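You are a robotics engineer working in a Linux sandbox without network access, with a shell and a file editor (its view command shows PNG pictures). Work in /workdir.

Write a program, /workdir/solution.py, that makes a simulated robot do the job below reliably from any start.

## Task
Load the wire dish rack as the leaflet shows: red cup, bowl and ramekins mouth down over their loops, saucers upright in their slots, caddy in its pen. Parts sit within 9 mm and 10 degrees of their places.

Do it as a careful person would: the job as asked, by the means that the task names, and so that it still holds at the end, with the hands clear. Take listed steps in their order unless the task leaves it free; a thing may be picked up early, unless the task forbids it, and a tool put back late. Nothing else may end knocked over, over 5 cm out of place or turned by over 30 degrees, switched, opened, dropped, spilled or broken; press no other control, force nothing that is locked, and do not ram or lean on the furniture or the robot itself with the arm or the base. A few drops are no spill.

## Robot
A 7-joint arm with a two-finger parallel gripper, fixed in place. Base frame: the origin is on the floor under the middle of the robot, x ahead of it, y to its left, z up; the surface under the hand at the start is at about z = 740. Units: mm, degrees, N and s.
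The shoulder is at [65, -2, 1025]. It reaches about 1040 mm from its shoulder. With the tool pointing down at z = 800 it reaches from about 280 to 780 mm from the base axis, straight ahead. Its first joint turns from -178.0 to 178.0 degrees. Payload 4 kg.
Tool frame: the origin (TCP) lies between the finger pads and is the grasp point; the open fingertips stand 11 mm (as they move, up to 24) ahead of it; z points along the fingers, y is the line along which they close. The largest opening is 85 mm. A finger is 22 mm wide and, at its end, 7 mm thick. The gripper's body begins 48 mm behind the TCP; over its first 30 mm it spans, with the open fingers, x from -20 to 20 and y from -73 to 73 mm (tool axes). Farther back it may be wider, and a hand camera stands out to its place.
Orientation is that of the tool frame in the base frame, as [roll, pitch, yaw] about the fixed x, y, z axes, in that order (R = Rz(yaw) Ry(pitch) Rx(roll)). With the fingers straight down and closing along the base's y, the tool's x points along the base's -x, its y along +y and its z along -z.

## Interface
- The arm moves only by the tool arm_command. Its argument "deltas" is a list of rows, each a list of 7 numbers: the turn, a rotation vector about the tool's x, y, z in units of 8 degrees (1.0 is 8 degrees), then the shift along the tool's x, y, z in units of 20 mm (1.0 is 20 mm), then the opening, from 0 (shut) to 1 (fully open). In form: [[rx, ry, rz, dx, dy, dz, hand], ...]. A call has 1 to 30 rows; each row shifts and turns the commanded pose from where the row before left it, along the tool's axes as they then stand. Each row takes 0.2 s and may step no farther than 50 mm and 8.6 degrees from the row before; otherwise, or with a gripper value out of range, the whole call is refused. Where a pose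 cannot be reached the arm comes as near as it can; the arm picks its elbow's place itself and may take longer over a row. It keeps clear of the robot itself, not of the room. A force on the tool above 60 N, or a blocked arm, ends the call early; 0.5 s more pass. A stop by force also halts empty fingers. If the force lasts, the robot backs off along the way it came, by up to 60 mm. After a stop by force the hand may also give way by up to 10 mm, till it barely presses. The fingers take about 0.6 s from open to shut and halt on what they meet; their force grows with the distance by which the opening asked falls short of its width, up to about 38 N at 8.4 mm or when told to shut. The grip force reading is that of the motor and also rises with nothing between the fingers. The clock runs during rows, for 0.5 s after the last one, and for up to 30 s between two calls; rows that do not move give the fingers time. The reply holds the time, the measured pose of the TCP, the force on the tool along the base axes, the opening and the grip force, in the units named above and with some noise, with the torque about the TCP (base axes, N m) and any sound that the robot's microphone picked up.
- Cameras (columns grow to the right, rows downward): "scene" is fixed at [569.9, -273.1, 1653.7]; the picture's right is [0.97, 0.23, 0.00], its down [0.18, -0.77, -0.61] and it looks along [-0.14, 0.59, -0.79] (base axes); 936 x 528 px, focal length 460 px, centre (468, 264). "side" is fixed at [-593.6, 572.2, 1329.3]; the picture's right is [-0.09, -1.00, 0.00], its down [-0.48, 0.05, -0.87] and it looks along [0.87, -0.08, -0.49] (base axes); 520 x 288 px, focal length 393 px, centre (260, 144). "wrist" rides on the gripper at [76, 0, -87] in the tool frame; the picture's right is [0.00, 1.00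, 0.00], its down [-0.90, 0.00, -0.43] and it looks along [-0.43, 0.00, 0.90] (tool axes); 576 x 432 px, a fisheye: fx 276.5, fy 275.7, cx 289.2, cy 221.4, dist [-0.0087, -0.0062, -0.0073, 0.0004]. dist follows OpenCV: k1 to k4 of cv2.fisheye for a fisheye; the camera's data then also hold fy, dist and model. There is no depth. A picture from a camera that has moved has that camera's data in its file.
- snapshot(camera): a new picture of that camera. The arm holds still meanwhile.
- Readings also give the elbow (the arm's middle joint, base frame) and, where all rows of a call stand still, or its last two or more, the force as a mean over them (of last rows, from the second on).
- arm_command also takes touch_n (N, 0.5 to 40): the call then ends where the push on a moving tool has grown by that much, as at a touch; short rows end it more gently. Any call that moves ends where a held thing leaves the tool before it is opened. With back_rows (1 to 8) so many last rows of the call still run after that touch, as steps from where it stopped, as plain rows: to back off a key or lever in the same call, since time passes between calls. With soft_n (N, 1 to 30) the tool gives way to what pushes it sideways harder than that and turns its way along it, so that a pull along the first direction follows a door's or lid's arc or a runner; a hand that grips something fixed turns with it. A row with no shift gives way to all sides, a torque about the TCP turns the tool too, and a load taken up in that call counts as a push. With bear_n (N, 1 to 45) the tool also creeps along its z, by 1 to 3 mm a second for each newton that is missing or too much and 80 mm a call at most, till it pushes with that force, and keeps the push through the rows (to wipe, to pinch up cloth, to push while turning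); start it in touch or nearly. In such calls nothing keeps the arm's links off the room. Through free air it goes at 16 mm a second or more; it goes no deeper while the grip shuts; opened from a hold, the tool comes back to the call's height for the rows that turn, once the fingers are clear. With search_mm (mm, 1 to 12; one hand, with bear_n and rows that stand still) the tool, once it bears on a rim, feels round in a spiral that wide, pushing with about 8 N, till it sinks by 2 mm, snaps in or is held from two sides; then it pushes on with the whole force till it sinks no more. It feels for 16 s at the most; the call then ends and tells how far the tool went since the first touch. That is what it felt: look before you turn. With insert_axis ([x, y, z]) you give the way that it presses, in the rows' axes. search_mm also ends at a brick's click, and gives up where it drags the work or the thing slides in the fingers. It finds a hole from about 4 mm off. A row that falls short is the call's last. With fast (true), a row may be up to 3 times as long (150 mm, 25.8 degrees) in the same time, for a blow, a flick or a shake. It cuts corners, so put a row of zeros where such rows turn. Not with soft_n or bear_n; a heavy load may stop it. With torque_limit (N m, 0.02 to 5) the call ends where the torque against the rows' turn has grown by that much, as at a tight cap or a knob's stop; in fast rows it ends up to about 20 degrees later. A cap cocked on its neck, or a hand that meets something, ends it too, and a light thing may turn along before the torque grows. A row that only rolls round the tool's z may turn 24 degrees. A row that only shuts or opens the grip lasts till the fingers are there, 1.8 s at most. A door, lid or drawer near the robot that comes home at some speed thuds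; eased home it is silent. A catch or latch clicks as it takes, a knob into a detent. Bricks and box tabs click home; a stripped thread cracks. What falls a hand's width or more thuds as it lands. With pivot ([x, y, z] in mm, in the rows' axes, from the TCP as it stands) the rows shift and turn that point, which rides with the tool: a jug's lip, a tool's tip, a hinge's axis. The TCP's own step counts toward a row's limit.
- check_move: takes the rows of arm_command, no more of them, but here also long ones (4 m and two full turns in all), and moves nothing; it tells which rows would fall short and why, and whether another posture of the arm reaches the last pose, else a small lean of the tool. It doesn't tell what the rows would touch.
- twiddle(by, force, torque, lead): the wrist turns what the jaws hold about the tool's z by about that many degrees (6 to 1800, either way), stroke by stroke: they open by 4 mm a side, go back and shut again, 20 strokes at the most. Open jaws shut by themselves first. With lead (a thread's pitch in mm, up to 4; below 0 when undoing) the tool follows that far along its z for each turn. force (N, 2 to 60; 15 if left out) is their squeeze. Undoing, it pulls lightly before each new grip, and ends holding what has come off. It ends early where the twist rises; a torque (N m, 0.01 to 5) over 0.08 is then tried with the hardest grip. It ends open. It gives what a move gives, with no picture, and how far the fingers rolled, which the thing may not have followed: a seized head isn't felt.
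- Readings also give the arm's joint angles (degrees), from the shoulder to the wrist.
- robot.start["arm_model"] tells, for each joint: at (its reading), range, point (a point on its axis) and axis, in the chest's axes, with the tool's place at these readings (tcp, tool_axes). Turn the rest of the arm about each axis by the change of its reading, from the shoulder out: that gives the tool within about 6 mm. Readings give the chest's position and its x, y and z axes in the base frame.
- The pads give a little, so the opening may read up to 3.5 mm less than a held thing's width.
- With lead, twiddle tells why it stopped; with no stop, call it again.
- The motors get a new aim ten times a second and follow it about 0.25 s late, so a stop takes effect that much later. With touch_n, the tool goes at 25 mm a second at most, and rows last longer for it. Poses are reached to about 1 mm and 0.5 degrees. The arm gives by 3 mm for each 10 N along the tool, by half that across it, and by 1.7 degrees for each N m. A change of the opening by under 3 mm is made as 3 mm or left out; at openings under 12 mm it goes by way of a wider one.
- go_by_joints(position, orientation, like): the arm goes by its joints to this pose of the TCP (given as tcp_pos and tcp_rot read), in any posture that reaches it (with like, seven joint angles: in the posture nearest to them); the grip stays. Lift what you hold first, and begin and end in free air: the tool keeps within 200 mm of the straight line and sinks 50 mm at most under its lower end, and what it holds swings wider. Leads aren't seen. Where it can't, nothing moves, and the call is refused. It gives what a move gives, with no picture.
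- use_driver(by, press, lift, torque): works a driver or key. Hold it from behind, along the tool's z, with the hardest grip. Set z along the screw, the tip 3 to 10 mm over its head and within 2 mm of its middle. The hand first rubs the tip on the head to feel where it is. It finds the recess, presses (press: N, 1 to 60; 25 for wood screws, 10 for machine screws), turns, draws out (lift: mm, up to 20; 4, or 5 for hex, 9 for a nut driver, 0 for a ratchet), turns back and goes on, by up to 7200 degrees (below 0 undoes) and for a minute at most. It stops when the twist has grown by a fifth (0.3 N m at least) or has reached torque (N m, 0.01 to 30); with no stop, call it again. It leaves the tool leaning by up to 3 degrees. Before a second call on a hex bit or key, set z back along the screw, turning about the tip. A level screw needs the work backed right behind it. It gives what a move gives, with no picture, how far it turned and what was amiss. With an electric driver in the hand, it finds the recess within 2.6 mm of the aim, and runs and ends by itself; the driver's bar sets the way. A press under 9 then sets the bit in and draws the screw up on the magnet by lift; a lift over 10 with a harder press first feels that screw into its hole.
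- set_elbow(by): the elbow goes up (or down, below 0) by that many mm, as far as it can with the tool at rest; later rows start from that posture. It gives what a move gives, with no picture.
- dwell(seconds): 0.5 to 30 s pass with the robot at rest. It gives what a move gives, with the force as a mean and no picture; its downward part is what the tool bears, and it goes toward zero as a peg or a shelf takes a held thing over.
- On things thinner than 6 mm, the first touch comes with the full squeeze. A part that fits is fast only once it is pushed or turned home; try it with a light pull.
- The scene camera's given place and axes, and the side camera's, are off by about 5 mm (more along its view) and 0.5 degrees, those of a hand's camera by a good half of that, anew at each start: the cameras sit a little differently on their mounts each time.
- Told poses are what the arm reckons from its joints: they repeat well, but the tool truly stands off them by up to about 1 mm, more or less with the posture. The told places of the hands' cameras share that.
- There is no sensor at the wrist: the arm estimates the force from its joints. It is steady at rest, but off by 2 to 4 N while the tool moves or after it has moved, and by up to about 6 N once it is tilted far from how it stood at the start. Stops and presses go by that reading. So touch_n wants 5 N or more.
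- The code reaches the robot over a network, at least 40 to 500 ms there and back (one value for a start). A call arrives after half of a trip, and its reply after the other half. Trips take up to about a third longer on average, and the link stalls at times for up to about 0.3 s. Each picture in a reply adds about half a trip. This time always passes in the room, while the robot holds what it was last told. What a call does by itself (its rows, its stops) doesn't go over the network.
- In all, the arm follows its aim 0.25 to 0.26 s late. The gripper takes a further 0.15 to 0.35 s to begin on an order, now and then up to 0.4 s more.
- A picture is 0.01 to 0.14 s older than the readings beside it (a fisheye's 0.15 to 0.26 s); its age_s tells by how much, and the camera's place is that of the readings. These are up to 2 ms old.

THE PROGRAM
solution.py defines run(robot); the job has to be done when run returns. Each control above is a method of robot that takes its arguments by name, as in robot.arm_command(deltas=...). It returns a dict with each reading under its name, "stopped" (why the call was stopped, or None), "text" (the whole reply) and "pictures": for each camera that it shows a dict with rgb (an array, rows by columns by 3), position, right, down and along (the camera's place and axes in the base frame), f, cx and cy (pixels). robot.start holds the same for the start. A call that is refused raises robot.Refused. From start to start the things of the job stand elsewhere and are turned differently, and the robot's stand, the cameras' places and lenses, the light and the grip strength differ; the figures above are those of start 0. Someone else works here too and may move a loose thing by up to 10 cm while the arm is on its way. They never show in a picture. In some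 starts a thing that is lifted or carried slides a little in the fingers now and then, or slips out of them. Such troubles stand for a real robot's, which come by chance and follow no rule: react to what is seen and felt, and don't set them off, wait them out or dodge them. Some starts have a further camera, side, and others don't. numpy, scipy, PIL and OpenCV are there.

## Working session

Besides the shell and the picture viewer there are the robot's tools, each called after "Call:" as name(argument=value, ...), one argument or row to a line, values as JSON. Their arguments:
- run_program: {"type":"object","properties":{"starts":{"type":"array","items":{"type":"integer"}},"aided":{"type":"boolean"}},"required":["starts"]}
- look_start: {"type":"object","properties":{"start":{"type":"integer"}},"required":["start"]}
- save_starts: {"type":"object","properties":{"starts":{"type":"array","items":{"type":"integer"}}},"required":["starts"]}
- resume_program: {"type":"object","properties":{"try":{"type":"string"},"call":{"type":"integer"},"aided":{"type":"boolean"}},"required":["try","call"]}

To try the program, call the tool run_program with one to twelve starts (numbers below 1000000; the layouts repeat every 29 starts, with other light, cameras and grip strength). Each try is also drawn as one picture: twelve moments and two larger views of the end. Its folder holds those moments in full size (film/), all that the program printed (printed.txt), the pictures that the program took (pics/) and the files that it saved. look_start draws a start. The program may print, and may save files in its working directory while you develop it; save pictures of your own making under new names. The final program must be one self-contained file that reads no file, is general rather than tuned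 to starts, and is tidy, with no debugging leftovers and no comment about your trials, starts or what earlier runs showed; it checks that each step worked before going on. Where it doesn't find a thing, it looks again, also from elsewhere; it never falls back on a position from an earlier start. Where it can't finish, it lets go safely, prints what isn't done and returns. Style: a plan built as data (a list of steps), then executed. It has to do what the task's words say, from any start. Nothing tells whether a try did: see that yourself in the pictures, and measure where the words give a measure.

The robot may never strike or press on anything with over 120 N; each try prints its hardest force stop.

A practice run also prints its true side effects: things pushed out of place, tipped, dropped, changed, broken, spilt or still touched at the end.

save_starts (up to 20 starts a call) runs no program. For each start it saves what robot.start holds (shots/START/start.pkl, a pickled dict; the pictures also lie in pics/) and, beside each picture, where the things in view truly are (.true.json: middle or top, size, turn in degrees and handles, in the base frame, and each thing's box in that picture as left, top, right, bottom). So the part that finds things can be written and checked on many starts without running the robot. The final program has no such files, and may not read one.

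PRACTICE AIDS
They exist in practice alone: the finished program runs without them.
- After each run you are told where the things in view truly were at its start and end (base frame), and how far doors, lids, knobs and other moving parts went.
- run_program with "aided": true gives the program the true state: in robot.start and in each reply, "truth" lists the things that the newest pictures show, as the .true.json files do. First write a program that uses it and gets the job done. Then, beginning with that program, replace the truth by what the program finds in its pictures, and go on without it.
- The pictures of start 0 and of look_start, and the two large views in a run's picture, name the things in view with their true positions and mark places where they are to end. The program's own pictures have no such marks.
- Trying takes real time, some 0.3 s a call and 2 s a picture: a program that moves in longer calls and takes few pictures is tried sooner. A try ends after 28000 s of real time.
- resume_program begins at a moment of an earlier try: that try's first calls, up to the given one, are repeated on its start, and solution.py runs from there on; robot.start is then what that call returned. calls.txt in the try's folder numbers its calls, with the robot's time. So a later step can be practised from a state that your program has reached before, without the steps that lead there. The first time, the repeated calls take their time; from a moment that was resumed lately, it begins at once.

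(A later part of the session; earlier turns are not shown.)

```bash
cd /workdir && cut -c1-170 runs/008_start3/log.txt
```

```text
[0 0s] survey
[1 1s]    fingers (85,) -> 85.1 cpu 0.0
[3 16s]    reach cost 1.5 site [ 320.5 -409.5 1120. ] q [-58.  24.   0.  62.   0.  94.  96.] dq 0 cpu 0.0
[5 19s]    reach cost 0.2 site [ 488.8 -177.4 1120. ] q [-23.  21.   0.  67.   0.  92.  93.] dq 1 cpu 0.0
[7 22s]    reach cost 0.2 site [ 508.5  108.6 1120. ] q [14. 21.  0. 67.  0. 92. 89.] dq 2 cpu 0.0
[9 25s]    reach cost 0.2 site [ 373.7  361.6 1120. ] q [49. 23.  0. 64.  0. 93. 85.] dq 2 cpu 0.0
[14 36s]    reach cost 0.5 site [ 462.6 -203.   880. ] q [-27.  30.   0. 100.   0.  50.  93.] dq 1 cpu 0.0
[17 44s]    reach cost 0.5 site [ 462.6 -203.   960. ] q [-27.  24.   0.  93.  -0.  64.   3.] dq 2 cpu 0.0
[20 51s]    reach cost 0.6 site [ 462.6 -203.   880. ] q [-27.  30.  -0. 100.  -0.  50. -87.] dq 2 cpu 0.0
[21 51s]       follow_rack rack sup 0.97 vis 0.70 d 0.1 0.0 err [-0.7 -0.2  0.4] tilt 0/0 
[21 51s]       follow_rack rack sup 0.90 vis 0.73 d 0.2 0.0 err [-0.6 -0.1  0.4] tilt 0/0 
[21 51s] load first saucer
[21 51s] pick saucer first saucer
[21 51s] approach saucer first saucer
[24 65s]    reach cost 1.2 site [ 566.6 -500.3  739.8] q [-64.  34.  -0.  93. -54.  39.   2.] dq 0 cpu 0.3
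[25 65s]       follow saucer sup 1.00 vis 1.00 d 1.1 0.0 err [-2.3 -0.3 -0.6] tilt 0/0 
[27 68s]       follow saucer sup 0.94 vis 0.90 d 0.8 0.0 err [-1.9 -0.5 -1.2] tilt 0/0 
[29 72s]       follow saucer sup 0.97 vis 0.84 d 0.4 0.0 err [-2.  -0.7 -1.5] tilt 0/0 
[30 74s]    fingers (0,) -> 4.3 cpu 0.0
[32 75s]       measure_grip saucer sup 0.99 vis 0.64 d 1.1 1.1 err [-1.6 -1.2 -1.6] tilt 1/1 w 4.0
[32 75s] seat first saucer
[36 86s]    reach cost 0.7 site [ 498.2 -274.5  808.9] q [ -1.  39.   0.  90.  50.  76. -37.] dq 0 cpu 0.2
[37 86s]       measure_grip saucer sup 0.98 vis 0.64 d 1.2 0.5 err [-1.8 -1.1  0.1] tilt 90/89 w 4.0
[37 86s]       follow_rack rack sup 0.85 vis 0.49 d 0.5 0.1 err [-1.1  0.1  0.4] tilt 0/0 
[37 86s]       follow_rack rack sup 0.79 vis 0.55 d 0.1 0.0 err [-1.2  0.2  0.4] tilt 0/0 
[37 86s] lower  
[40 92s]       measure_grip saucer sup 0.91 vis 0.64 d 1.1 0.5 err [-1.  -0.6  0.9] tilt 91/90 w 4.0
[42 95s]       measure_grip saucer sup 0.78 vis 0.64 d 1.1 0.8 err [-1.1 -0.7  1.7] tilt 91/89 w 4.0
[42 95s] release
[43 98s]    fingers (10.0, 17) -> 16.7 cpu 0.0
[46 101s]       confirm saucer sup 0.82 vis 1.00 d 4.1 2.5 err [-2.2 -0.8  0.2] tilt 88/86 
[46 101s] load second saucer
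[46 101s] pick saucer second saucer
[46 101s] approach saucer second saucer
[48 108s]    reach cost 0.6 site [ 376.  -526.7  739.7] q [-87.  51.   0.  60. -39.  84.  25.] dq 1 cpu 0.3
[49 108s]       follow saucer sup 1.00 vis 1.00 d 1.4 0.0 err [-2.5  0.  -0.6] tilt 0/0 
[51 111s]       follow saucer sup 0.96 vis 0.90 d 1.2 0.0 err [-1.4  0.3 -1.2] tilt 0/0 
[53 115s]       follow saucer sup 0.92 vis 0.82 d 0.7 0.0 err [-0.9  0.5 -0.6] tilt 0/0 
[54 117s]    fingers (0,) -> 4.0 cpu 0.0
[56 118s]       measure_grip saucer sup 1.00 vis 0.63 d 1.6 0.9 err [-1.2 -0.1 -1.2] tilt 1/1 w 4.0
[56 118s] seat second saucer
[60 128s]    reach cost 0.6 site [ 512.9 -210.8  808.9] q [  6.  40.   0.  86.  47.  80. -40.] dq 2 cpu 0.2
[61 128s]       measure_grip saucer sup 1.00 vis 0.43 d 4.8 1.5 err [-1.4 -1.  -0.4] tilt 90/90 w 3.6
[61 128s]       follow_rack rack sup 0.88 vis 0.52 d 0.1 0.0 err [-1.2  0.2  0.4] tilt 0/0 
[61 128s]       follow_rack rack sup 0.87 vis 0.56 d 0.2 0.0 err [-1.3  0.1  0.4] tilt 0/0 
[61 128s] lower  
[64 133s]       measure_grip saucer sup 0.89 vis 0.43 d 0.8 0.3 err [-2.  -1.4 -0.6] tilt 90/90 w 3.6
[66 137s]       measure_grip saucer sup 0.65 vis 0.51 d 2.6 1.4 err [-0.5 -1.   1.7] tilt 91/90 w 3.6
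[66 137s] release
[67 139s]    fingers (9.6, 17) -> 16.7 cpu 0.0
[70 142s]       confirm saucer sup 0.81 vis 0.79 d 3.3 2.1 err [-1.6 -0.9  0.2] tilt 89/87 
[70 142s] load caddy
[70 142s] pick caddy caddy
[70 142s] approach caddy caddy
[71 146s]    reach cost 0.3 site [363.6 329.4 740.2] q [ 47.  25.   0.  95.  -0.  60. -21.] dq 1 cpu 0.0
[72 146s]       follow caddy sup 0.98 vis 1.00 d 1.8 0.1 err [ 0.5 -0.2  0. ] tilt 0/0 
[74 148s]       follow caddy sup 0.90 vis 0.92 d 0.2 0.0 err [ 0.3 -0.3 -0.1] tilt 0/0 
[76 152s]       follow caddy sup 0.91 vis 0.78 d 0.5 0.3 err [ 0.3 -0.8 -0.3] tilt 0/0 
[77 154s]    fingers (0,) -> 4.0 cpu 0.0
[79 156s]       measure_grip caddy sup 0.96 vis 0.75 d 2.0 1.0 err [ 0.1 -0.7 -0.7] tilt 1/0 w 4.0
[79 156s] seat caddy
[84 168s]    reach cost 0.5 site [ 481.  -342.4  752.4] q [-39.  36.  -0.  76.   1.  68. -65.] dq 3 cpu 0.1
[85 168s]       measure_grip caddy sup 0.82 vis 0.74 d 2.4 0.6 err [-1.4  0.1  0.2] tilt 1/1 w 4.0
[85 168s]       follow_rack rack sup 0.95 vis 0.38 d 0.9 0.5 err [-2.1 -0.3  0.5] tilt 0/0 
[85 168s]       follow_rack rack sup 0.88 vis 0.30 d 0.4 0.0 err [-2.  -0.   0.5] tilt 0/0 
[85 168s] lower  
[88 174s]       measure_grip caddy sup 0.81 vis 0.74 d 0.9 0.6 err [-0.8 -0.4  0.7] tilt 1/0 w 4.0
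[90 177s]       measure_grip caddy sup 0.76 vis 0.74 d 1.6 1.0 err [-0.1 -1.1  1.8] tilt 1/0 w 4.0
[90 177s] release
[91 180s]    fingers (10.0, 30) -> 30.1 cpu 0.0
[94 183s]       confirm caddy sup 0.58 vis 1.00 d 3.5 3.2 err [ 2.1 -2.4  4.3] tilt 3/0 
[94 183s] load cup
[94 183s] pick cup cup
[94 183s] approach cup cup
[94 183s]    reach none cpu 0.0
[94 183s]    reach none cpu 0.0
[96 189s]    reach cost 0.4 site [745.6 130.8 740.1] q [  28.   39.   -0.   91.   65.   38. -102.] dq 2 cpu 0.1
[97 189s]       follow cup sup 1.00 vis 0.71 d 1.1 0.0 err [-0.4 -0.1  0.4] tilt 0/0 
[99 191s]       follow cup sup 1.00 vis 1.00 d 0.8 0.0 err [-0.4 -0.8  0.8] tilt 0/0 
[101 195s]       follow cup sup 1.00 vis 0.79 d 1.0 0.0 err [ 0.4 -0.8  1.4] tilt 0/0 
[102 198s]    fingers (0,) -> 70.4 cpu 0.0
[104 200s]       measure_grip cup sup 0.98 vis 0.73 d 2.0 2.0 err [-1.8 -0.9  1.5] tilt 2/0 w 70.4
[104 200s] lay
[106 204s]    STOP go_by_joints the held thing left the tool; the commanded pose is now the measured one [] F [-2.7, 0.3, -1.2] w 20.0
[106 204s] !! reach Trouble('the cup slipped out of the fingers')
[106 204s] recover 
[107 206s]    fingers (85,) -> 84.8 cpu 0.0
[108 208s] survey
[109 209s]    fingers (85,) -> 84.8 cpu 0.0
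[111 220s]    reach cost 0.9 site [ 375.9  359.3 1120. ] q [49. 23.  0. 64.  0. 93. 85.] dq 1 cpu 0.0
[113 223s]    reach cost 0.2 site [ 509.2  105.6 1120. ] q [13. 21.  0. 67.  0. 92. 89.] dq 1 cpu 0.0
[115 226s]    reach cost 0.2 site [ 487.7 -180.3 1120. ] q [-23.  21.   0.  67.   0.  92.  93.] dq 0 cpu 0.0
[117 229s]    reach cost 0.2 site [ 318.1 -411.4 1120. ] q [-58.  24.   0.  62.   0.  94.  96.] dq 0 cpu 0.0
[118 229s]       follow_rack rack sup 0.98 vis 0.41 d 1.3 0.3 err [-0.7  0.1  0.5] tilt 0/0 
[118 229s]       follow_rack rack sup 0.90 vis 0.46 d 0.1 0.0 err [-0.7  0.1  0.5] tilt 0/0 
[119 232s]    reach cost 0.2 site [ 462.3 -200.9  960. ] q [-27.  24.   0.  93.   0.  63.  93.] dq 1 cpu 0.0
[121 238s]    reach cost 0.5 site [ 462.3 -200.9  960. ] q [-27.  24.   0.  93.  -0.  63.   3.] dq 2 cpu 0.0
[123 244s]    reach cost 0.6 site [ 462.3 -200.9  960. ] q [-27.  24.   0.  93.  -0.  63. -87.] dq 3 cpu 0.0
[124 244s]       follow_rack rack sup 0.97 vis 0.62 d 0.3 0.0 err [-0.7 -0.1  0.6] tilt 0/0 
[124 244s]       follow_rack rack sup 0.92 vis 0.67 d 0.1 0.0 err [-0.8 -0.1  0.7] tilt 0/0 
[124 244s]       confirm saucer sup 0.84 vis 0.99 d 0.5 1.9 err [-1.8 -0.7 -0. ] tilt 86/86 
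[124 244s]       confirm saucer sup 0.83 vis 0.97 d 1.2 2.9 err [-1.1 -0.8 -0.8] tilt 86/87 
[124 244s]       confirm caddy sup 0.60 vis 1.00 d 4.1 3.6 err [0.6 0.3 1.5] tilt 1/0 
[124 244s] pick cup cup
[124 244s] approach cup cup
[124 244s]    reach none cpu 0.0
[124 244s]    reach none cpu 0.0
[126 258s]    reach cost 1.2 site [690.1 146.1 771.5] q [ 43.  25.   0. 120.  76.  40.  71.] dq 2 cpu 0.1
[127 258s]       follow cup sup 1.00 vis 1.00 d 1.2 0.1 err [-1.1 -0.2  0.8] tilt 88/88 
[129 260s]       follow cup sup 1.00 vis 1.00 d 0.7 0.0 err [-1.6 -0.7  0.9] tilt 88/88 
[131 264s]       follow cup sup 0.98 vis 0.79 d 1.4 0.2 err [-1.9 -2.   0.4] tilt 88/88 
[132 267s]    fingers (0,) -> 70.0 cpu 0.0
[133 268s]    STOP arm_command stopped in row 4: the held thing left the tool; the commanded pose is now the measured one [] F [-2.1, -0.1, -1.8] w 57.6
[133 268s] !! pick Trouble('the cup slipped out of the fingers')
[133 268s] recover 
[134 271s]    fingers (85,) -> 85.1 cpu 0.0
[136 274s] survey
[137 275s]    fingers (85,) -> 85.1 cpu 0.0
[139 281s]    reach cost 0.3 site [ 375.9  359.3 1120. ] q [49. 23.  0. 64.  0. 93. 85.] dq 1 cpu 0.0
[141 284s]    reach cost 0.2 site [ 509.2  105.6 1120. ] q [13. 21.  0. 67.  0. 92. 89.] dq 1 cpu 0.0
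[143 288s]    reach cost 0.2 site [ 487.7 -180.3 1120. ] q [-23.  21.   0.  67.   0.  92.  93.] dq 0 cpu 0.0
[145 291s]    reach cost 0.2 site [ 318.1 -411.4 1120. ] q [-58.  24.   0.  62.   0.  94.  96.] dq 0 cpu 0.0
[146 291s]       follow_rack rack sup 0.98 vis 0.42 d 0.3 0.0 err [-0.5  0.1  0.6] tilt 0/0 
[146 291s]       follow_rack rack sup 0.90 vis 0.47 d 0.1 0.1 err [-0.6  0.1  0.5] tilt 0/0 
[147 294s]    reach cost 0.2 site [ 462.4 -200.9  960. ] q [-27.  24.   0.  93.   0.  63.  93.] dq 1 cpu 0.0
[149 300s]    reach cost 0.5 site [ 462.4 -200.9  960. ] q [-27.  24.   0.  93.  -0.  63.   3.] dq 2 cpu 0.0
[151 306s]    reach cost 0.6 site [ 462.4 -200.9  960. ] q [-27.  24.   0.  93.  -0.  63. -87.] dq 2 cpu 0.0
[152 306s]       follow_rack rack sup 0.96 vis 0.63 d 0.1 0.1 err [-0.6 -0.   0.6] tilt 0/0 
[152 306s]       follow_rack rack sup 0.92 vis 0.68 d 0.2 0.0 err [-0.6  0.1  0.6] tilt 0/0 
[152 306s]       confirm saucer sup 0.85 vis 0.97 d 0.5 0.2 err [-1.5 -0.6 -0.4] tilt 86/86 
[152 306s]       confirm saucer sup 0.82 vis 0.97 d 0.4 0.3 err [-1.  -0.7 -1.3] tilt 86/87 
[152 306s]       confirm caddy sup 0.61 vis 1.00 d 0.8 0.2 err [-0.   0.2  1.1] tilt 1/0 
[152 306s] pick cup cup
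[152 306s] approach cup cup
[152 306s]    reach none cpu 0.0
[152 306s]    reach none cpu 0.0
[154 320s]    reach cost 1.5 site [695.  140.2 771.3] q [ 43.  25.   0. 121.  80.  40.  75.] dq 3 cpu 0.1
[155 320s]       follow cup sup 1.00 vis 1.00 d 1.9 0.1 err [-1.2 -1.2  0.6] tilt 88/88 
[157 322s]       follow cup sup 1.00 vis 1.00 d 0.5 0.1 err [-1.3 -1.5  1. ] tilt 88/88 
[159 326s]       follow cup sup 0.97 vis 0.82 d 0.4 0.1 err [-0.9 -1.6  0.8] tilt 88/88 
[160 329s]    fingers (0,) -> 70.4 cpu 0.0
[162 330s]       measure_grip cup sup 1.00 vis 0.75 d 4.7 5.3 err [-1.8  0.6  4.9] tilt 93/88 w 70.4
[162 330s] lay
[163 336s]    reach cost 0.8 site [536.5 133.5 771.4] q [52. 48.  0. 92. 40. 63. 43.] dq 1 cpu 0.3
[164 336s]       measure_grip cup sup 1.00 vis 0.72 d 0.9 1.0 err [-0.3  1.1  4.2] tilt 87/83 w 70.4
[164 336s] lower  
[167 340s]       measure_grip cup sup 0.98 vis 0.70 d 4.9 4.0 err [-1.3  0.6  4.9] tilt 92/88 w 70.4
[167 340s] release
[168 343s]    fingers (76.4, 85) -> 84.8 cpu 0.0
[169 343s]       follow cup sup 1.00 vis 0.80 d 7.2 0.6 err [0.4 1.  0.2] tilt 88/88 
[169 343s] pick cup cup
[171 347s]       follow cup sup 0.99 vis 1.00 d 1.5 0.6 err [-0.5 -0.  -0. ] tilt 88/88 
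[173 351s]    fingers (0,) -> 64.1 cpu 0.0
[175 353s]       measure_grip cup sup 0.98 vis 0.85 d 0.6 0.5 err [ 0.3  0.  -0.6] tilt 88/88 w 64.1
[175 353s] lay
[179 362s]    reach cost 0.5 site [500.1 196.7 886. ] q [46. 49.  0. 74. 35. 88. 42.] dq 1 cpu 0.2
[180 362s]       measure_grip cup sup 0.96 vis 0.84 d 1.5 0.3 err [ 0.1  0.1 -0.4] tilt 180/180 w 64.1
[180 362s] lower  
[182 366s]    STOP arm_command stopped in row 9: the force on the tool changed by as much as was asked; the commanded pose now lies on the ro [] F [-2.7, -1.2, 0.1] w 64.
[183 366s]       measure_grip cup sup 0.99 vis 0.84 d 0.4 0.1 err [-0.6 -0.2 -0.3] tilt 180/180 w 64.1
[183 366s] release
[184 369s]    fingers (70.1, 85) -> 85.1 cpu 0.0
[185 369s]       follow cup sup 0.97 vis 1.00 d 0.3 0.0 err [-0.2  0.7 -0.3] tilt 180/180 
[185 369s] pick cup cup
[187 372s]       follow cup sup 1.00 vis 1.00 d 0.6 0.0 err [0.1 0.4 0.2] tilt 180/180 
[188 375s]    fingers (0,) -> 63.2 cpu 0.0
[190 377s]       measure_grip cup sup 0.99 vis 0.83 d 1.0 0.5 err [-0.4 -0.4  0.8] tilt 179/180 w 63.2
[190 377s] seat cup
[193 384s]    reach cost 0.1 site [562.5 -96.4 898.6] q [-10.  31.   0.  78.   1.  71.  81.] dq 3 cpu 0.1
[194 384s]       measure_grip cup sup 1.00 vis 0.83 d 1.6 0.3 err [-0.6  0.2  0.9] tilt 180/180 w 62.5
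[194 384s]       follow_rack rack sup 0.97 vis 0.34 d 0.9 0.2 err [-0.6  1.   0.6] tilt 0/0 
[194 384s]       follow_rack rack sup 0.96 vis 0.33 d 0.6 0.1 err [-0.6  0.3  0.6] tilt 0/0 
[194 384s] lower  
[197 389s]       measure_grip cup sup 1.00 vis 0.71 d 1.1 0.1 err [0.1 0.3 0.7] tilt 179/179 w 62.5
[199 393s]       measure_grip cup sup 1.00 vis 0.68 d 0.9 0.0 err [-0.7  0.5  1. ] tilt 180/180 w 62.5
[199 393s] release
[200 396s]    fingers (68.5, 85) -> 85.1 cpu 0.0
[203 398s]       confirm cup sup 1.00 vis 0.89 d 0.8 0.3 err [-0.7  0.2  0.3] tilt 180/180 
[203 398s] load bowl
[203 398s] pick bowl bowl
[203 398s] approach bowl bowl
[203 398s]    reach none cpu 0.0
[203 398s]    reach none cpu 0.0
[204 403s]    reach cost 0.4 site [635.2 308.8 740.1] q [42. 28. -0. 96. 30. 39. 27.] dq 1 cpu 0.1
[205 403s]       follow bowl sup 0.99 vis 1.00 d 0.4 0.0 err [-0.7 -0.6 -0.3] tilt 0/0 
[207 405s]       follow bowl sup 0.99 vis 0.93 d 0.6 0.0 err [-0.9 -1.2 -0.3] tilt 0/0 
[209 409s]       follow bowl sup 0.99 vis 0.86 d 0.2 0.0 err [-0.9 -0.9 -0.3] tilt 0/0 
[210 411s]    fingers (0,) -> 3.2 cpu 0.0
[212 413s]       measure_grip bowl sup 0.98 vis 0.71 d 2.0 1.9 err [-0.5 -0.4 -0. ] tilt 2/2 w 3.2
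[212 413s] lay
[216 423s]    reach cost 2.1 site [539.7 261.9 766. ] q [  3.  53.   0.  65. -37.  86.  38.] dq 0 cpu 0.2
[217 423s]       measure_grip bowl sup 0.99 vis 0.71 d 0.3 0.3 err [0.6 0.  0.2] tilt 68/67 w 3.2
[217 423s] lower  
[220 428s]       measure_grip bowl sup 0.99 vis 0.71 d 0.5 0.1 err [ 0.6 -0.8  0.5] tilt 68/68 w 3.2
[220 428s] release
[221 430s]    fingers (9.2, 28) -> 28.1 cpu 0.0
[222 430s]       follow bowl sup 1.00 vis 0.80 d 1.3 0.2 err [ 0.8 -0.7  0.9] tilt 68/67 
[223 432s] pick bowl bowl
[223 432s] approach bowl bowl
[223 432s]    reach none cpu 0.0
[226 444s]    reach cost 1.1 site [539.3 263.1 766.3] q [  60.   55.    0.   71.   52.   90. -139.] dq 3 cpu 0.1
[227 444s]       follow bowl sup 1.00 vis 0.79 d 2.2 0.1 err [-1.2  0.3  0.6] tilt 68/67 
[229 446s]       follow bowl sup 1.00 vis 1.00 d 1.2 0.1 err [-0.4 -0.5  0.3] tilt 68/67 
[231 450s]       follow bowl sup 1.00 vis 1.00 d 0.5 0.0 err [-0.4 -0.2  0.7] tilt 68/67 
[232 452s]    fingers (0,) -> 67.1 cpu 0.0
[233 454s]    STOP arm_command stopped in row 4: the held thing left the tool; the commanded pose is now the measured one [] F [-1.7, -2.1, 0.4] w 22.3
[233 454s] !! pick Trouble('the bowl slipped out of the fingers')
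[233 454s] recover 
[234 456s]    fingers (85,) -> 85.1 cpu 0.0
[236 459s] survey
[237 460s]    fingers (85,) -> 85.1 cpu 0.0
[239 474s]    reach cost 1.3 site [ 375.9  359.3 1120. ] q [49. 23.  0. 64.  0. 93. 85.] dq 3 cpu 0.0
< truncated lines 214-227 >
...tilt 180/180 
[252 499s] pick bowl bowl
[252 499s] approach bowl bowl
[252 499s]    reach none cpu 0.0
[254 508s]    reach cost 0.5 site [532.8 244.5 766.2] q [  59.   55.    0.   69.   50.   93. -134.] dq 2 cpu 0.1
[255 508s]       follow bowl sup 1.00 vis 1.00 d 0.7 0.2 err [-0.7  0.4  0.5] tilt 68/67 
[257 510s]       follow bowl sup 1.00 vis 1.00 d 1.1 0.0 err [ 0.1 -0.3  0.4] tilt 68/67 
[259 514s]       follow bowl sup 0.99 vis 0.96 d 0.4 0.1 err [-0.2  0.   0.5] tilt 68/67 
[260 516s]    fingers (0,) -> 67.1 cpu 0.0
[262 518s]       measure_grip bowl sup 0.98 vis 0.81 d 1.2 1.5 err [ 0.2 -0.   0.1] tilt 67/67 w 67.1
[262 518s] lay
[266 529s]    reach cost 0.7 site [560.1 196.2 829. ] q [ -6.  52.   0.  85. -54.  73. -43.] dq 1 cpu 0.2
[267 529s]       measure_grip bowl sup 1.00 vis 0.91 d 1.3 0.3 err [ 0.7 -1.2 -0.1] tilt 180/179 w 67.1
[267 529s] lower  
[270 533s]       measure_grip bowl sup 0.99 vis 0.59 d 0.3 1.4 err [ 0.5 -0.8 -0.4] tilt 179/180 w 67.1
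[270 533s] release
[271 536s]    fingers (73.1, 85) -> 85.1 cpu 0.0
[272 536s]       follow bowl sup 1.00 vis 0.65 d 0.6 0.0  
[272 536s] pick bowl bowl
[274 539s]       follow bowl sup 0.99 vis 1.00 d 1.0 0.0  
[275 542s]    fingers (0,) -> 61.6 cpu 0.0
[277 543s]       measure_grip bowl sup 1.00 vis 0.76 d 0.9 1.1 err [ 0.  -0.3  2.3] tilt 179/180 w 61.6
[277 543s] seat bowl
[279 548s]    reach cost 0.3 site [439.7 -89.8 841.8] q [ -14.   18.    0.  108.   -1.   53. -131.] dq 1 cpu 0.1
[280 548s]       measure_grip bowl sup 1.00 vis 0.64 d 0.7 0.9 err [-0.4  0.1  2. ] tilt 179/179 w 61.6
[280 548s]       follow_rack rack sup 0.99 vis 0.27 d 0.9 0.0 err [-0.2  0.7  0.8] tilt 0/0 
[280 548s]       follow_rack rack sup 0.90 vis 0.34 d 0.4 0.0 err [-0.4  0.4  0.7] tilt 0/0 
[280 548s] lower  
[283 554s]       measure_grip bowl sup 0.99 vis 0.73 d 0.4 0.6 err [-0.1 -0.3  1.5] tilt 179/178 w 61.6
[285 557s]       measure_grip bowl sup 1.00 vis 0.74 d 0.3 1.3 err [0.  0.  1.1] tilt 179/180 w 61.6
[285 557s] release
[286 560s]    fingers (67.6, 85) -> 85.1 cpu 0.0
[289 564s]       confirm bowl sup 0.96 vis 1.00 d 1.6 1.4 err [-1.1 -0.5  2.1] tilt 180/180 
[289 564s] load first ramekin
[289 564s] pick ramekin first ramekin
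[289 564s] approach ramekin first ramekin
[289 564s]    reach none cpu 0.0
[289 564s]    reach none cpu 0.0
[290 568s]    reach cost 1.8 site [366.9  75.3 740.1] q [  58.   46.   34.   86.    6.   92. -140.] dq 1 cpu 0.1
[291 568s]       follow ramekin sup 1.00 vis 1.00 d 2.0 0.0 err [-0.2  2.   0.3] tilt 0/0 
[293 571s]       follow ramekin sup 1.00 vis 1.00 d 1.7 0.0 err [-0.2  0.3  0.6] tilt 0/0 
[295 575s]       follow ramekin sup 1.00 vis 0.96 d 0.8 0.0 err [-0.2  0.3  1.4] tilt 0/0 
[296 578s]    fingers (0,) -> 56.0 cpu 0.0
[298 580s]       measure_grip ramekin sup 0.97 vis 0.68 d 0.4 2.1 err [-0.4  1.1  1.9] tilt 2/0 w 56.0
[298 580s] lay
[300 588s]    reach cost 1.3 site [489.1 154.8 765.3] q [ -3.  49.   0.  88. -32.  67. -40.] dq 1 cpu 0.3
[301 588s]       measure_grip ramekin sup 1.00 vis 0.68 d 0.9 2.8 err [ 1.6 -2.2  0.6] tilt 88/85 w 56.0
[301 588s] lower  
[304 592s]       measure_grip ramekin sup 1.00 vis 0.68 d 0.7 1.5 err [ 0.8 -2.5  1.2] tilt 86/83 w 56.0
[304 592s] release
[305 595s]    fingers (62.0, 76) -> 76.9 cpu 0.0
[306 595s]       follow ramekin sup 1.00 vis 0.92 d 4.5 0.1 err [ 0.1 -1.4  0.3] tilt 85/85 
[306 595s] pick ramekin first ramekin
[308 599s]       follow ramekin sup 1.00 vis 1.00 d 0.8 0.4 err [-0.3 -1.   0.9] tilt 85/85 
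[309 602s]    fingers (0,) -> 55.6 cpu 0.0
[311 604s]       measure_grip ramekin sup 1.00 vis 0.73 d 1.3 1.0 err [0.3 0.2 1. ] tilt 86/85 w 55.6
[311 604s] lay
[315 613s]    reach cost 0.5 site [499.5 136.7 782. ] q [  1.  58.   0.  72. -25.  84. -30.] dq 0 cpu 0.2
[316 613s]       measure_grip ramekin sup 1.00 vis 0.65 d 1.4 1.3 err [ 0.4 -0.7 -0.3] tilt 179/180 w 55.6
[316 613s] lower  
[319 618s]       measure_grip ramekin sup 1.00 vis 0.74 d 0.8 0.8 err [ 0.4 -0.1 -0.3] tilt 179/179 w 55.6
[319 618s] release
[320 621s]    fingers (61.6, 76) -> 76.3 cpu 0.0
[321 621s]       follow ramekin sup 1.00 vis 0.90 d 0.3 0.0  
[321 621s] pick ramekin first ramekin
[323 624s]       follow ramekin sup 1.00 vis 1.00 d 0.9 0.0  
[324 626s]    fingers (0,) -> 55.3 cpu 0.0
[326 628s]       measure_grip ramekin sup 0.96 vis 0.55 d 2.3 1.8 err [ 1.2 -1.8  2.8] tilt 178/180 w 55.3
[326 628s] seat first ramekin
[327 630s]    STOP go_by_joints the held thing left the tool; the commanded pose is now the measured one [] F [-3.3, 0.5, -1.5] w 22.3
[327 630s] !! reach Trouble('the ramekin slipped out of the fingers')
[327 630s] recover 
[328 632s]    fingers (72,) -> 72.4 cpu 0.0
[330 636s] survey
[331 637s]    fingers (85,) -> 85.1 cpu 0.0
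[333 647s]    reach cost 0.8 site [ 375.9  359.3 1120. ] q [49. 23.  0. 64.  0. 93. 85.] dq 3 cpu 0.0
[335 650s]    reach cost 0.2 site [ 509.2  105.6 1120. ] q [13. 21.  0. 67.  0. 92. 89.] dq 1 cpu 0.0
[337 653s]    reach cost 0.2 site [ 487.7 -180.3 1120. ] q [-23.  21.   0.  67.   0.  92.  93.] dq 1 cpu 0.0
[339 656s]    reach cost 0.2 site [ 318.1 -411.4 1120. ] q [-58.  24.   0.  62.   0.  94.  96.] dq 1 cpu 0.0
[340 656s]       follow_rack rack sup 0.99 vis 0.32 d 0.5 0.0 err [-0.4 -0.2  0.7] tilt 0/0 
[340 656s]       follow_rack rack sup 0.90 vis 0.31 d 0.2 0.0 err [-0.5 -0.1  0.6] tilt 0/0 
[341 660s]    reach cost 0.2 site [ 462.5 -201.1  960. ] q [-27.  24.   0.  93.   0.  63.  93.] dq 1 cpu 0.0
[343 666s]    reach cost 0.5 site [ 462.5 -201.1  960. ] q [-27.  24.   0.  93.  -0.  63.   3.] dq 2 cpu 0.0
[345 672s]    reach cost 0.6 site [ 462.5 -201.1  960. ] q [-27.  24.   0.  93.  -0.  63. -87.] dq 2 cpu 0.0
[346 672s]       follow_rack rack sup 0.96 vis 0.49 d 0.2 0.1 err [-0.6  0.   0.7] tilt 0/0 
[346 672s]       follow_rack rack sup 0.92 vis 0.47 d 0.1 0.0 err [-0.6  0.1  0.8] tilt 0/0 
[346 672s]       confirm saucer sup 0.84 vis 0.98 d 0.4 0.5 err [-1.6 -0.5 -0.2] tilt 86/86 
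[346 672s]       confirm saucer sup 0.84 vis 0.94 d 0.4 0.3 err [-1.2 -0.5 -0.8] tilt 86/86 
[346 672s]       confirm caddy sup 0.63 vis 1.00 d 0.7 0.4 err [-0.6  0.1  0.4] tilt 1/0 
[346 672s]       confirm cup sup 0.99 vis 0.92 d 0.1 0.1 err [-1.2 -0.6  1. ] tilt 180/180 
[346 672s]       confirm bowl sup 0.97 vis 0.91 d 1.3 0.1 err [ 0.1 -1.   2. ] tilt 180/180 
[346 672s] pick ramekin first ramekin
[346 672s] approach ramekin first ramekin
[347 677s]    reach cost 0.3 site [497.6 137.4 782.8] q [ 17.  27.   0.  94.  -0.  59. -47.] dq 1 cpu 0.1
[348 677s]       follow ramekin sup 1.00 vis 1.00 d 1.3 0.0 err [-0.5 -0.9  0.9] tilt 180/180 
[350 679s]       follow ramekin sup 1.00 vis 1.00 d 1.1 0.0 err [ 0.5 -0.8  1.3] tilt 180/180 
[352 683s]       follow ramekin sup 1.00 vis 1.00 d 1.0 0.0 err [ 1.3 -1.   1.9] tilt 180/180 
[353 686s]    fingers (0,) -> 54.4 cpu 0.0
[355 688s]       measure_grip ramekin sup 0.95 vis 0.53 d 1.7 1.8 err [ 2.4 -0.9  2.7] tilt 178/180 w 54.4
[355 688s] seat first ramekin
[357 693s]    reach cost 0.4 site [ 383.6 -207.7  794.8] q [-34.  22.   0. 115.  -1.  42.   9.] dq 1 cpu 0.1
[358 693s]       measure_grip ramekin sup 0.98 vis 0.64 d 1.2 1.2 err [ 1.8 -0.9  3.6] tilt 179/178 w 54.4
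[358 693s]       follow_rack rack sup 0.90 vis 0.28 d 1.1 0.5 err [-1.   1.1  0.7] tilt 0/0 
[358 693s]       follow_rack rack sup 0.89 vis 0.35 d 0.2 0.1 err [-0.8  1.1  0.7] tilt 0/0 
[358 693s] lower  
[361 698s]       measure_grip ramekin sup 1.00 vis 0.58 d 1.2 1.9 err [ 2.  -1.6  3.4] tilt 178/177 w 54.4
[362 702s]    STOP arm_command stopped in row 12: the force on the tool changed by as much as was asked; the commanded pose now lies on the r [] F [-3.8, 0.2, -0.1] w 54.
[363 702s]       measure_grip ramekin sup 0.94 vis 0.56 d 0.5 3.1 err [ 2.1 -0.7  3.4] tilt 177/179 w 54.4
[363 702s] release
[364 705s]    fingers (60.4, 72) -> 72.4 cpu 0.0
[367 708s]       confirm ramekin sup 1.00 vis 1.00 d 2.7 2.9 err [ 0.2 -0.1  3.1] tilt 180/180 
[367 708s] load second ramekin
[367 708s] pick ramekin second ramekin
[367 708s] approach ramekin second ramekin
[367 708s]    reach none cpu 0.0
[367 708s]    reach none cpu 0.0
[370 718s]    reach cost 1.1 site [349.8 181.  740.2] q [-39.  38. -42. 110. -21.  63. 127.] dq 0 cpu 0.1
[371 718s]       follow ramekin sup 1.00 vis 1.00 d 0.9 0.0 err [0.5 0.5 0.5] tilt 0/0 
[373 720s]       follow ramekin sup 0.98 vis 1.00 d 0.3 0.0 err [0.5 0.4 0.8] tilt 0/0 
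[375 724s]       follow ramekin sup 1.00 vis 0.98 d 0.7 0.0 err [0.4 0.  1.4] tilt 0/0 
[376 727s]    fingers (0,) -> 57.2 cpu 0.0
[378 728s]       measure_grip ramekin sup 0.95 vis 0.69 d 1.5 2.9 err [ 0.7 -0.7  2. ] tilt 3/0 w 57.2
[378 728s] lay
[382 739s]    reach cost 0.8 site [360.8 209.9 765.3] q [ 62.  41.   0. 108.  34.  57.  31.] dq 2 cpu 0.2
[383 739s]       measure_grip ramekin sup 0.92 vis 0.42 d 1.1 1.4 err [-0.7  1.9  1.1] tilt 84/82 w 56.3
[383 739s] lower  
[385 744s]    STOP arm_command stopped in row 9: the force on the tool changed by as much as was asked; the commanded pose now lies on the ro [] F [-2.7, 0.7, 2.5] w 56.3
[386 744s]       measure_grip ramekin sup 0.96 vis 0.42 d 1.3 6.0 err [-1.2  1.5  1.6] tilt 91/85 w 56.3
[386 744s] release
[387 746s]    fingers (62.3, 76) -> 76.0 cpu 0.0
[388 746s]       follow ramekin sup 1.00 vis 0.70 d 1.5 0.1 err [-0.3  0.8  0.1] tilt 85/85 
[388 746s] pick ramekin second ramekin
[390 752s]       follow ramekin sup 0.99 vis 1.00 d 1.3 2.0 err [-0.2 -0.5  0.4] tilt 85/85 
[392 756s]    fingers (0,) -> 55.6 cpu 0.0
[394 757s]       measure_grip ramekin sup 1.00 vis 0.75 d 0.5 0.8 err [-0.6 -0.2  0.8] tilt 86/85 w 55.6
[394 757s] lay
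[397 766s]    STOP go_by_joints the held thing left the tool; the commanded pose is now the measured one ['heard: thud'] F [-2.4, -0.4, 0.9] w 33.1
[397 766s] !! reach Trouble('the ramekin slipped out of the fingers')
[397 766s] recover 
[398 768s]    fingers (76,) -> 76.0 cpu 0.0
[400 771s] survey
[401 772s]    fingers (85,) -> 84.8 cpu 0.0
[403 779s]    reach cost 0.4 site [ 375.9  359.3 1120. ] q [49. 23.  0. 64.  0. 93. 85.] dq 1 cpu 0.0
[405 782s]    reach cost 0.2 site [ 509.2  105.6 1120. ] q [13. 21.  0. 67.  0. 92. 89.] dq 1 cpu 0.0
[407 785s]    reach cost 0.2 site [ 487.7 -180.3 1120. ] q [-23.  21.   0.  67.   0.  92.  93.] dq 1 cpu 0.0
[409 788s]    reach cost 0.2 site [ 318.1 -411.4 1120. ] q [-58.  24.   0.  62.   0.  94.  96.] dq 0 cpu 0.0
[410 788s]       follow_rack rack sup 0.99 vis 0.30 d 1.2 0.1 err [-0.6 -0.   0.6] tilt 0/0 
[410 788s]       follow_rack rack sup 0.90 vis 0.28 d 0.2 0.1 err [-0.8 -0.   0.5] tilt 0/0 
[411 792s]    reach cost 0.2 site [ 462.2 -201.   960. ] q [-27.  24.   0.  93.   0.  63.  93.] dq 1 cpu 0.0
[413 798s]    reach cost 0.5 site [ 462.2 -201.   960. ] q [-27.  24.   0.  93.  -0.  63.   3.] dq 1 cpu 0.0
[415 804s]    reach cost 0.6 site [ 462.2 -201.   960. ] q [-27.  24.   0.  93.  -0.  63. -87.] dq 2 cpu 0.0
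[416 804s]       follow_rack rack sup 0.97 vis 0.47 d 0.3 0.2 err [-0.5 -0.   0.8] tilt 0/0 
[416 804s]       follow_rack rack sup 0.92 vis 0.43 d 0.1 0.0 err [-0.5  0.   0.9] tilt 0/0 
[416 804s]       confirm saucer sup 0.86 vis 0.98 d 0.6 0.2 err [-1.5 -0.4  0.3] tilt 86/86 
[416 804s]       confirm saucer sup 0.80 vis 0.92 d 0.5 0.0 err [-1.1 -0.6 -0.4] tilt 86/86 
[416 804s]       confirm caddy sup 0.61 vis 1.00 d 0.5 0.4 err [-0.2  0.3  0.7] tilt 1/0 
[416 804s]       confirm cup sup 0.98 vis 0.92 d 0.2 0.0 err [-1.  -0.6  1.1] tilt 180/180 
[416 804s]       confirm bowl sup 0.97 vis 0.91 d 0.1 0.1 err [ 0.1 -1.   2.1] tilt 180/180 
[416 804s]       confirm ramekin sup 1.00 vis 1.00 d 1.5 1.3 err [-0.3  0.4  1.8] tilt 179/180 
[416 804s] pick ramekin second ramekin
[416 804s] approach ramekin second ramekin
[417 810s]    reach cost 0.4 site [350.5 225.5 782.4] q [ 38.  16.   0. 111.  -0.  53. -25.] dq 1 cpu 0.1
[418 810s]       follow ramekin sup 1.00 vis 1.00 d 1.2 0.0 err [0.2 0.7 0.5] tilt 180/180 
[420 812s]       follow ramekin sup 1.00 vis 1.00 d 0.7 0.0 err [0.7 0.3 0.9] tilt 180/180 
[422 816s]       follow ramekin sup 1.00 vis 1.00 d 0.6 0.0 err [0.8 0.3 1.6] tilt 180/180 
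[423 818s]    fingers (0,) -> 54.7 cpu 0.0
[425 820s]       measure_grip ramekin sup 1.00 vis 0.58 d 1.6 2.3 err [2.5 0.1 2.7] tilt 178/180 w 54.7
[425 820s] seat second ramekin
[428 829s]    reach cost 0.7 site [ 362.7 -295.3  794.9] q [-44.  26.  -0. 108.   1.  44.   6.] dq 0 cpu 0.1
[429 829s]       measure_grip ramekin sup 0.96 vis 0.58 d 0.4 1.2 err [ 1.  -0.8  2.9] tilt 179/178 w 54.7
[429 829s]       follow_rack rack sup 0.85 vis 0.22 d 1.0 0.1 err [-1.2 -0.8  0.8] tilt 0/0 
[429 829s]       follow_rack rack sup 0.83 vis 0.25 d 0.4 0.1 err [-0.8 -0.6  0.8] tilt 0/0 
[429 829s] lower  
[432 834s]       measure_grip ramekin sup 1.00 vis 0.57 d 1.2 2.4 err [ 0.9 -1.9  3.5] tilt 177/179 w 54.7
[433 838s]    STOP arm_command stopped in row 12: the force on the tool changed by as much as was asked; the commanded pose now lies on the r [] F [-1.4, 1.0, 0.6] w 54.7
[434 838s]       measure_grip ramekin sup 0.98 vis 0.55 d 0.6 4.2 err [ 1.4 -1.6  4.1] tilt 176/180 w 54.7
[434 838s] release
[435 841s]    fingers (60.7, 72) -> 72.4 cpu 0.0
[438 844s]       confirm ramekin sup 1.00 vis 1.00 d 3.3 4.2 err [-0.7 -0.6  2.6] tilt 180/180 
[438 844s] inspect
[440 852s]    reach cost 0.5 site [ 462.2 -201.6  960. ] q [-27.  24.   0.  93.   0.  63.  93.] dq 2 cpu 0.0
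[442 858s]    reach cost 0.5 site [ 462.2 -201.6  960. ] q [-27.  24.   0.  93.  -0.  63.   3.] dq 1 cpu 0.0
[444 864s]    reach cost 0.6 site [ 462.2 -201.6  960. ] q [-27.  24.   0.  93.  -0.  63. -87.] dq 2 cpu 0.0
[445 864s]       follow_rack rack sup 0.96 vis 0.42 d 0.7 0.1 err [-0.6  0.1  1. ] tilt 0/0 
[445 864s]       follow_rack rack sup 0.92 vis 0.38 d 0.1 0.0 err [-0.6  0.1  1. ] tilt 0/0 
[445 864s]       confirm saucer sup 0.86 vis 0.97 d 0.3 0.2 err [-1.5 -0.2  0.1] tilt 86/86 
[445 864s]       confirm saucer sup 0.80 vis 0.92 d 0.3 0.1 err [-1.3 -0.5 -0.6] tilt 86/86 
[445 864s]       confirm caddy sup 0.60 vis 1.00 d 0.6 0.5 err [-0.6  0.3  0.3] tilt 1/0 
[445 864s]       confirm cup sup 0.99 vis 0.88 d 0.2 0.0 err [-1.1 -0.5  1.2] tilt 180/180 
[445 864s]       confirm bowl sup 0.97 vis 0.94 d 0.2 0.1 err [ 0.2 -0.9  2.2] tilt 180/180 
[445 864s]       confirm ramekin sup 0.98 vis 1.00 d 0.4 0.4 err [-0.5  0.4  1.5] tilt 179/180 
[445 864s]       confirm ramekin sup 1.00 vis 1.00 d 1.4 0.3 err [-0.9  0.7  2.2] tilt 180/180 
[446 866s] mount [-0.5 -4.4 -1.5] rack [ 462.4 -200.9  741. ] -103.48806072454643
[446 866s] end saucer [52.  54.7 67. ] [-56.9  -0.1   4. ]
[446 866s] end saucer [-13.   52.7  66.4] [-56.9   0.2   3.7]
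[446 866s] end caddy [132.4  52.3  60.3] [ 0.9  0.4 57. ]
[446 866s] end cup [-124.6   72.3   85.2] [  0.3  -0.2 -57. ]
[446 866s] end bowl [-103.9  -46.8   58.1] [  0.1   0.1 -57. ]
[446 866s] end ramekin [ 23.2 -76.6  33.5] [  0.2   1.1 -57. ]
[446 866s] end ramekin [113.5 -76.9  34.2] [ -0.1   0.3 -57. ]
```

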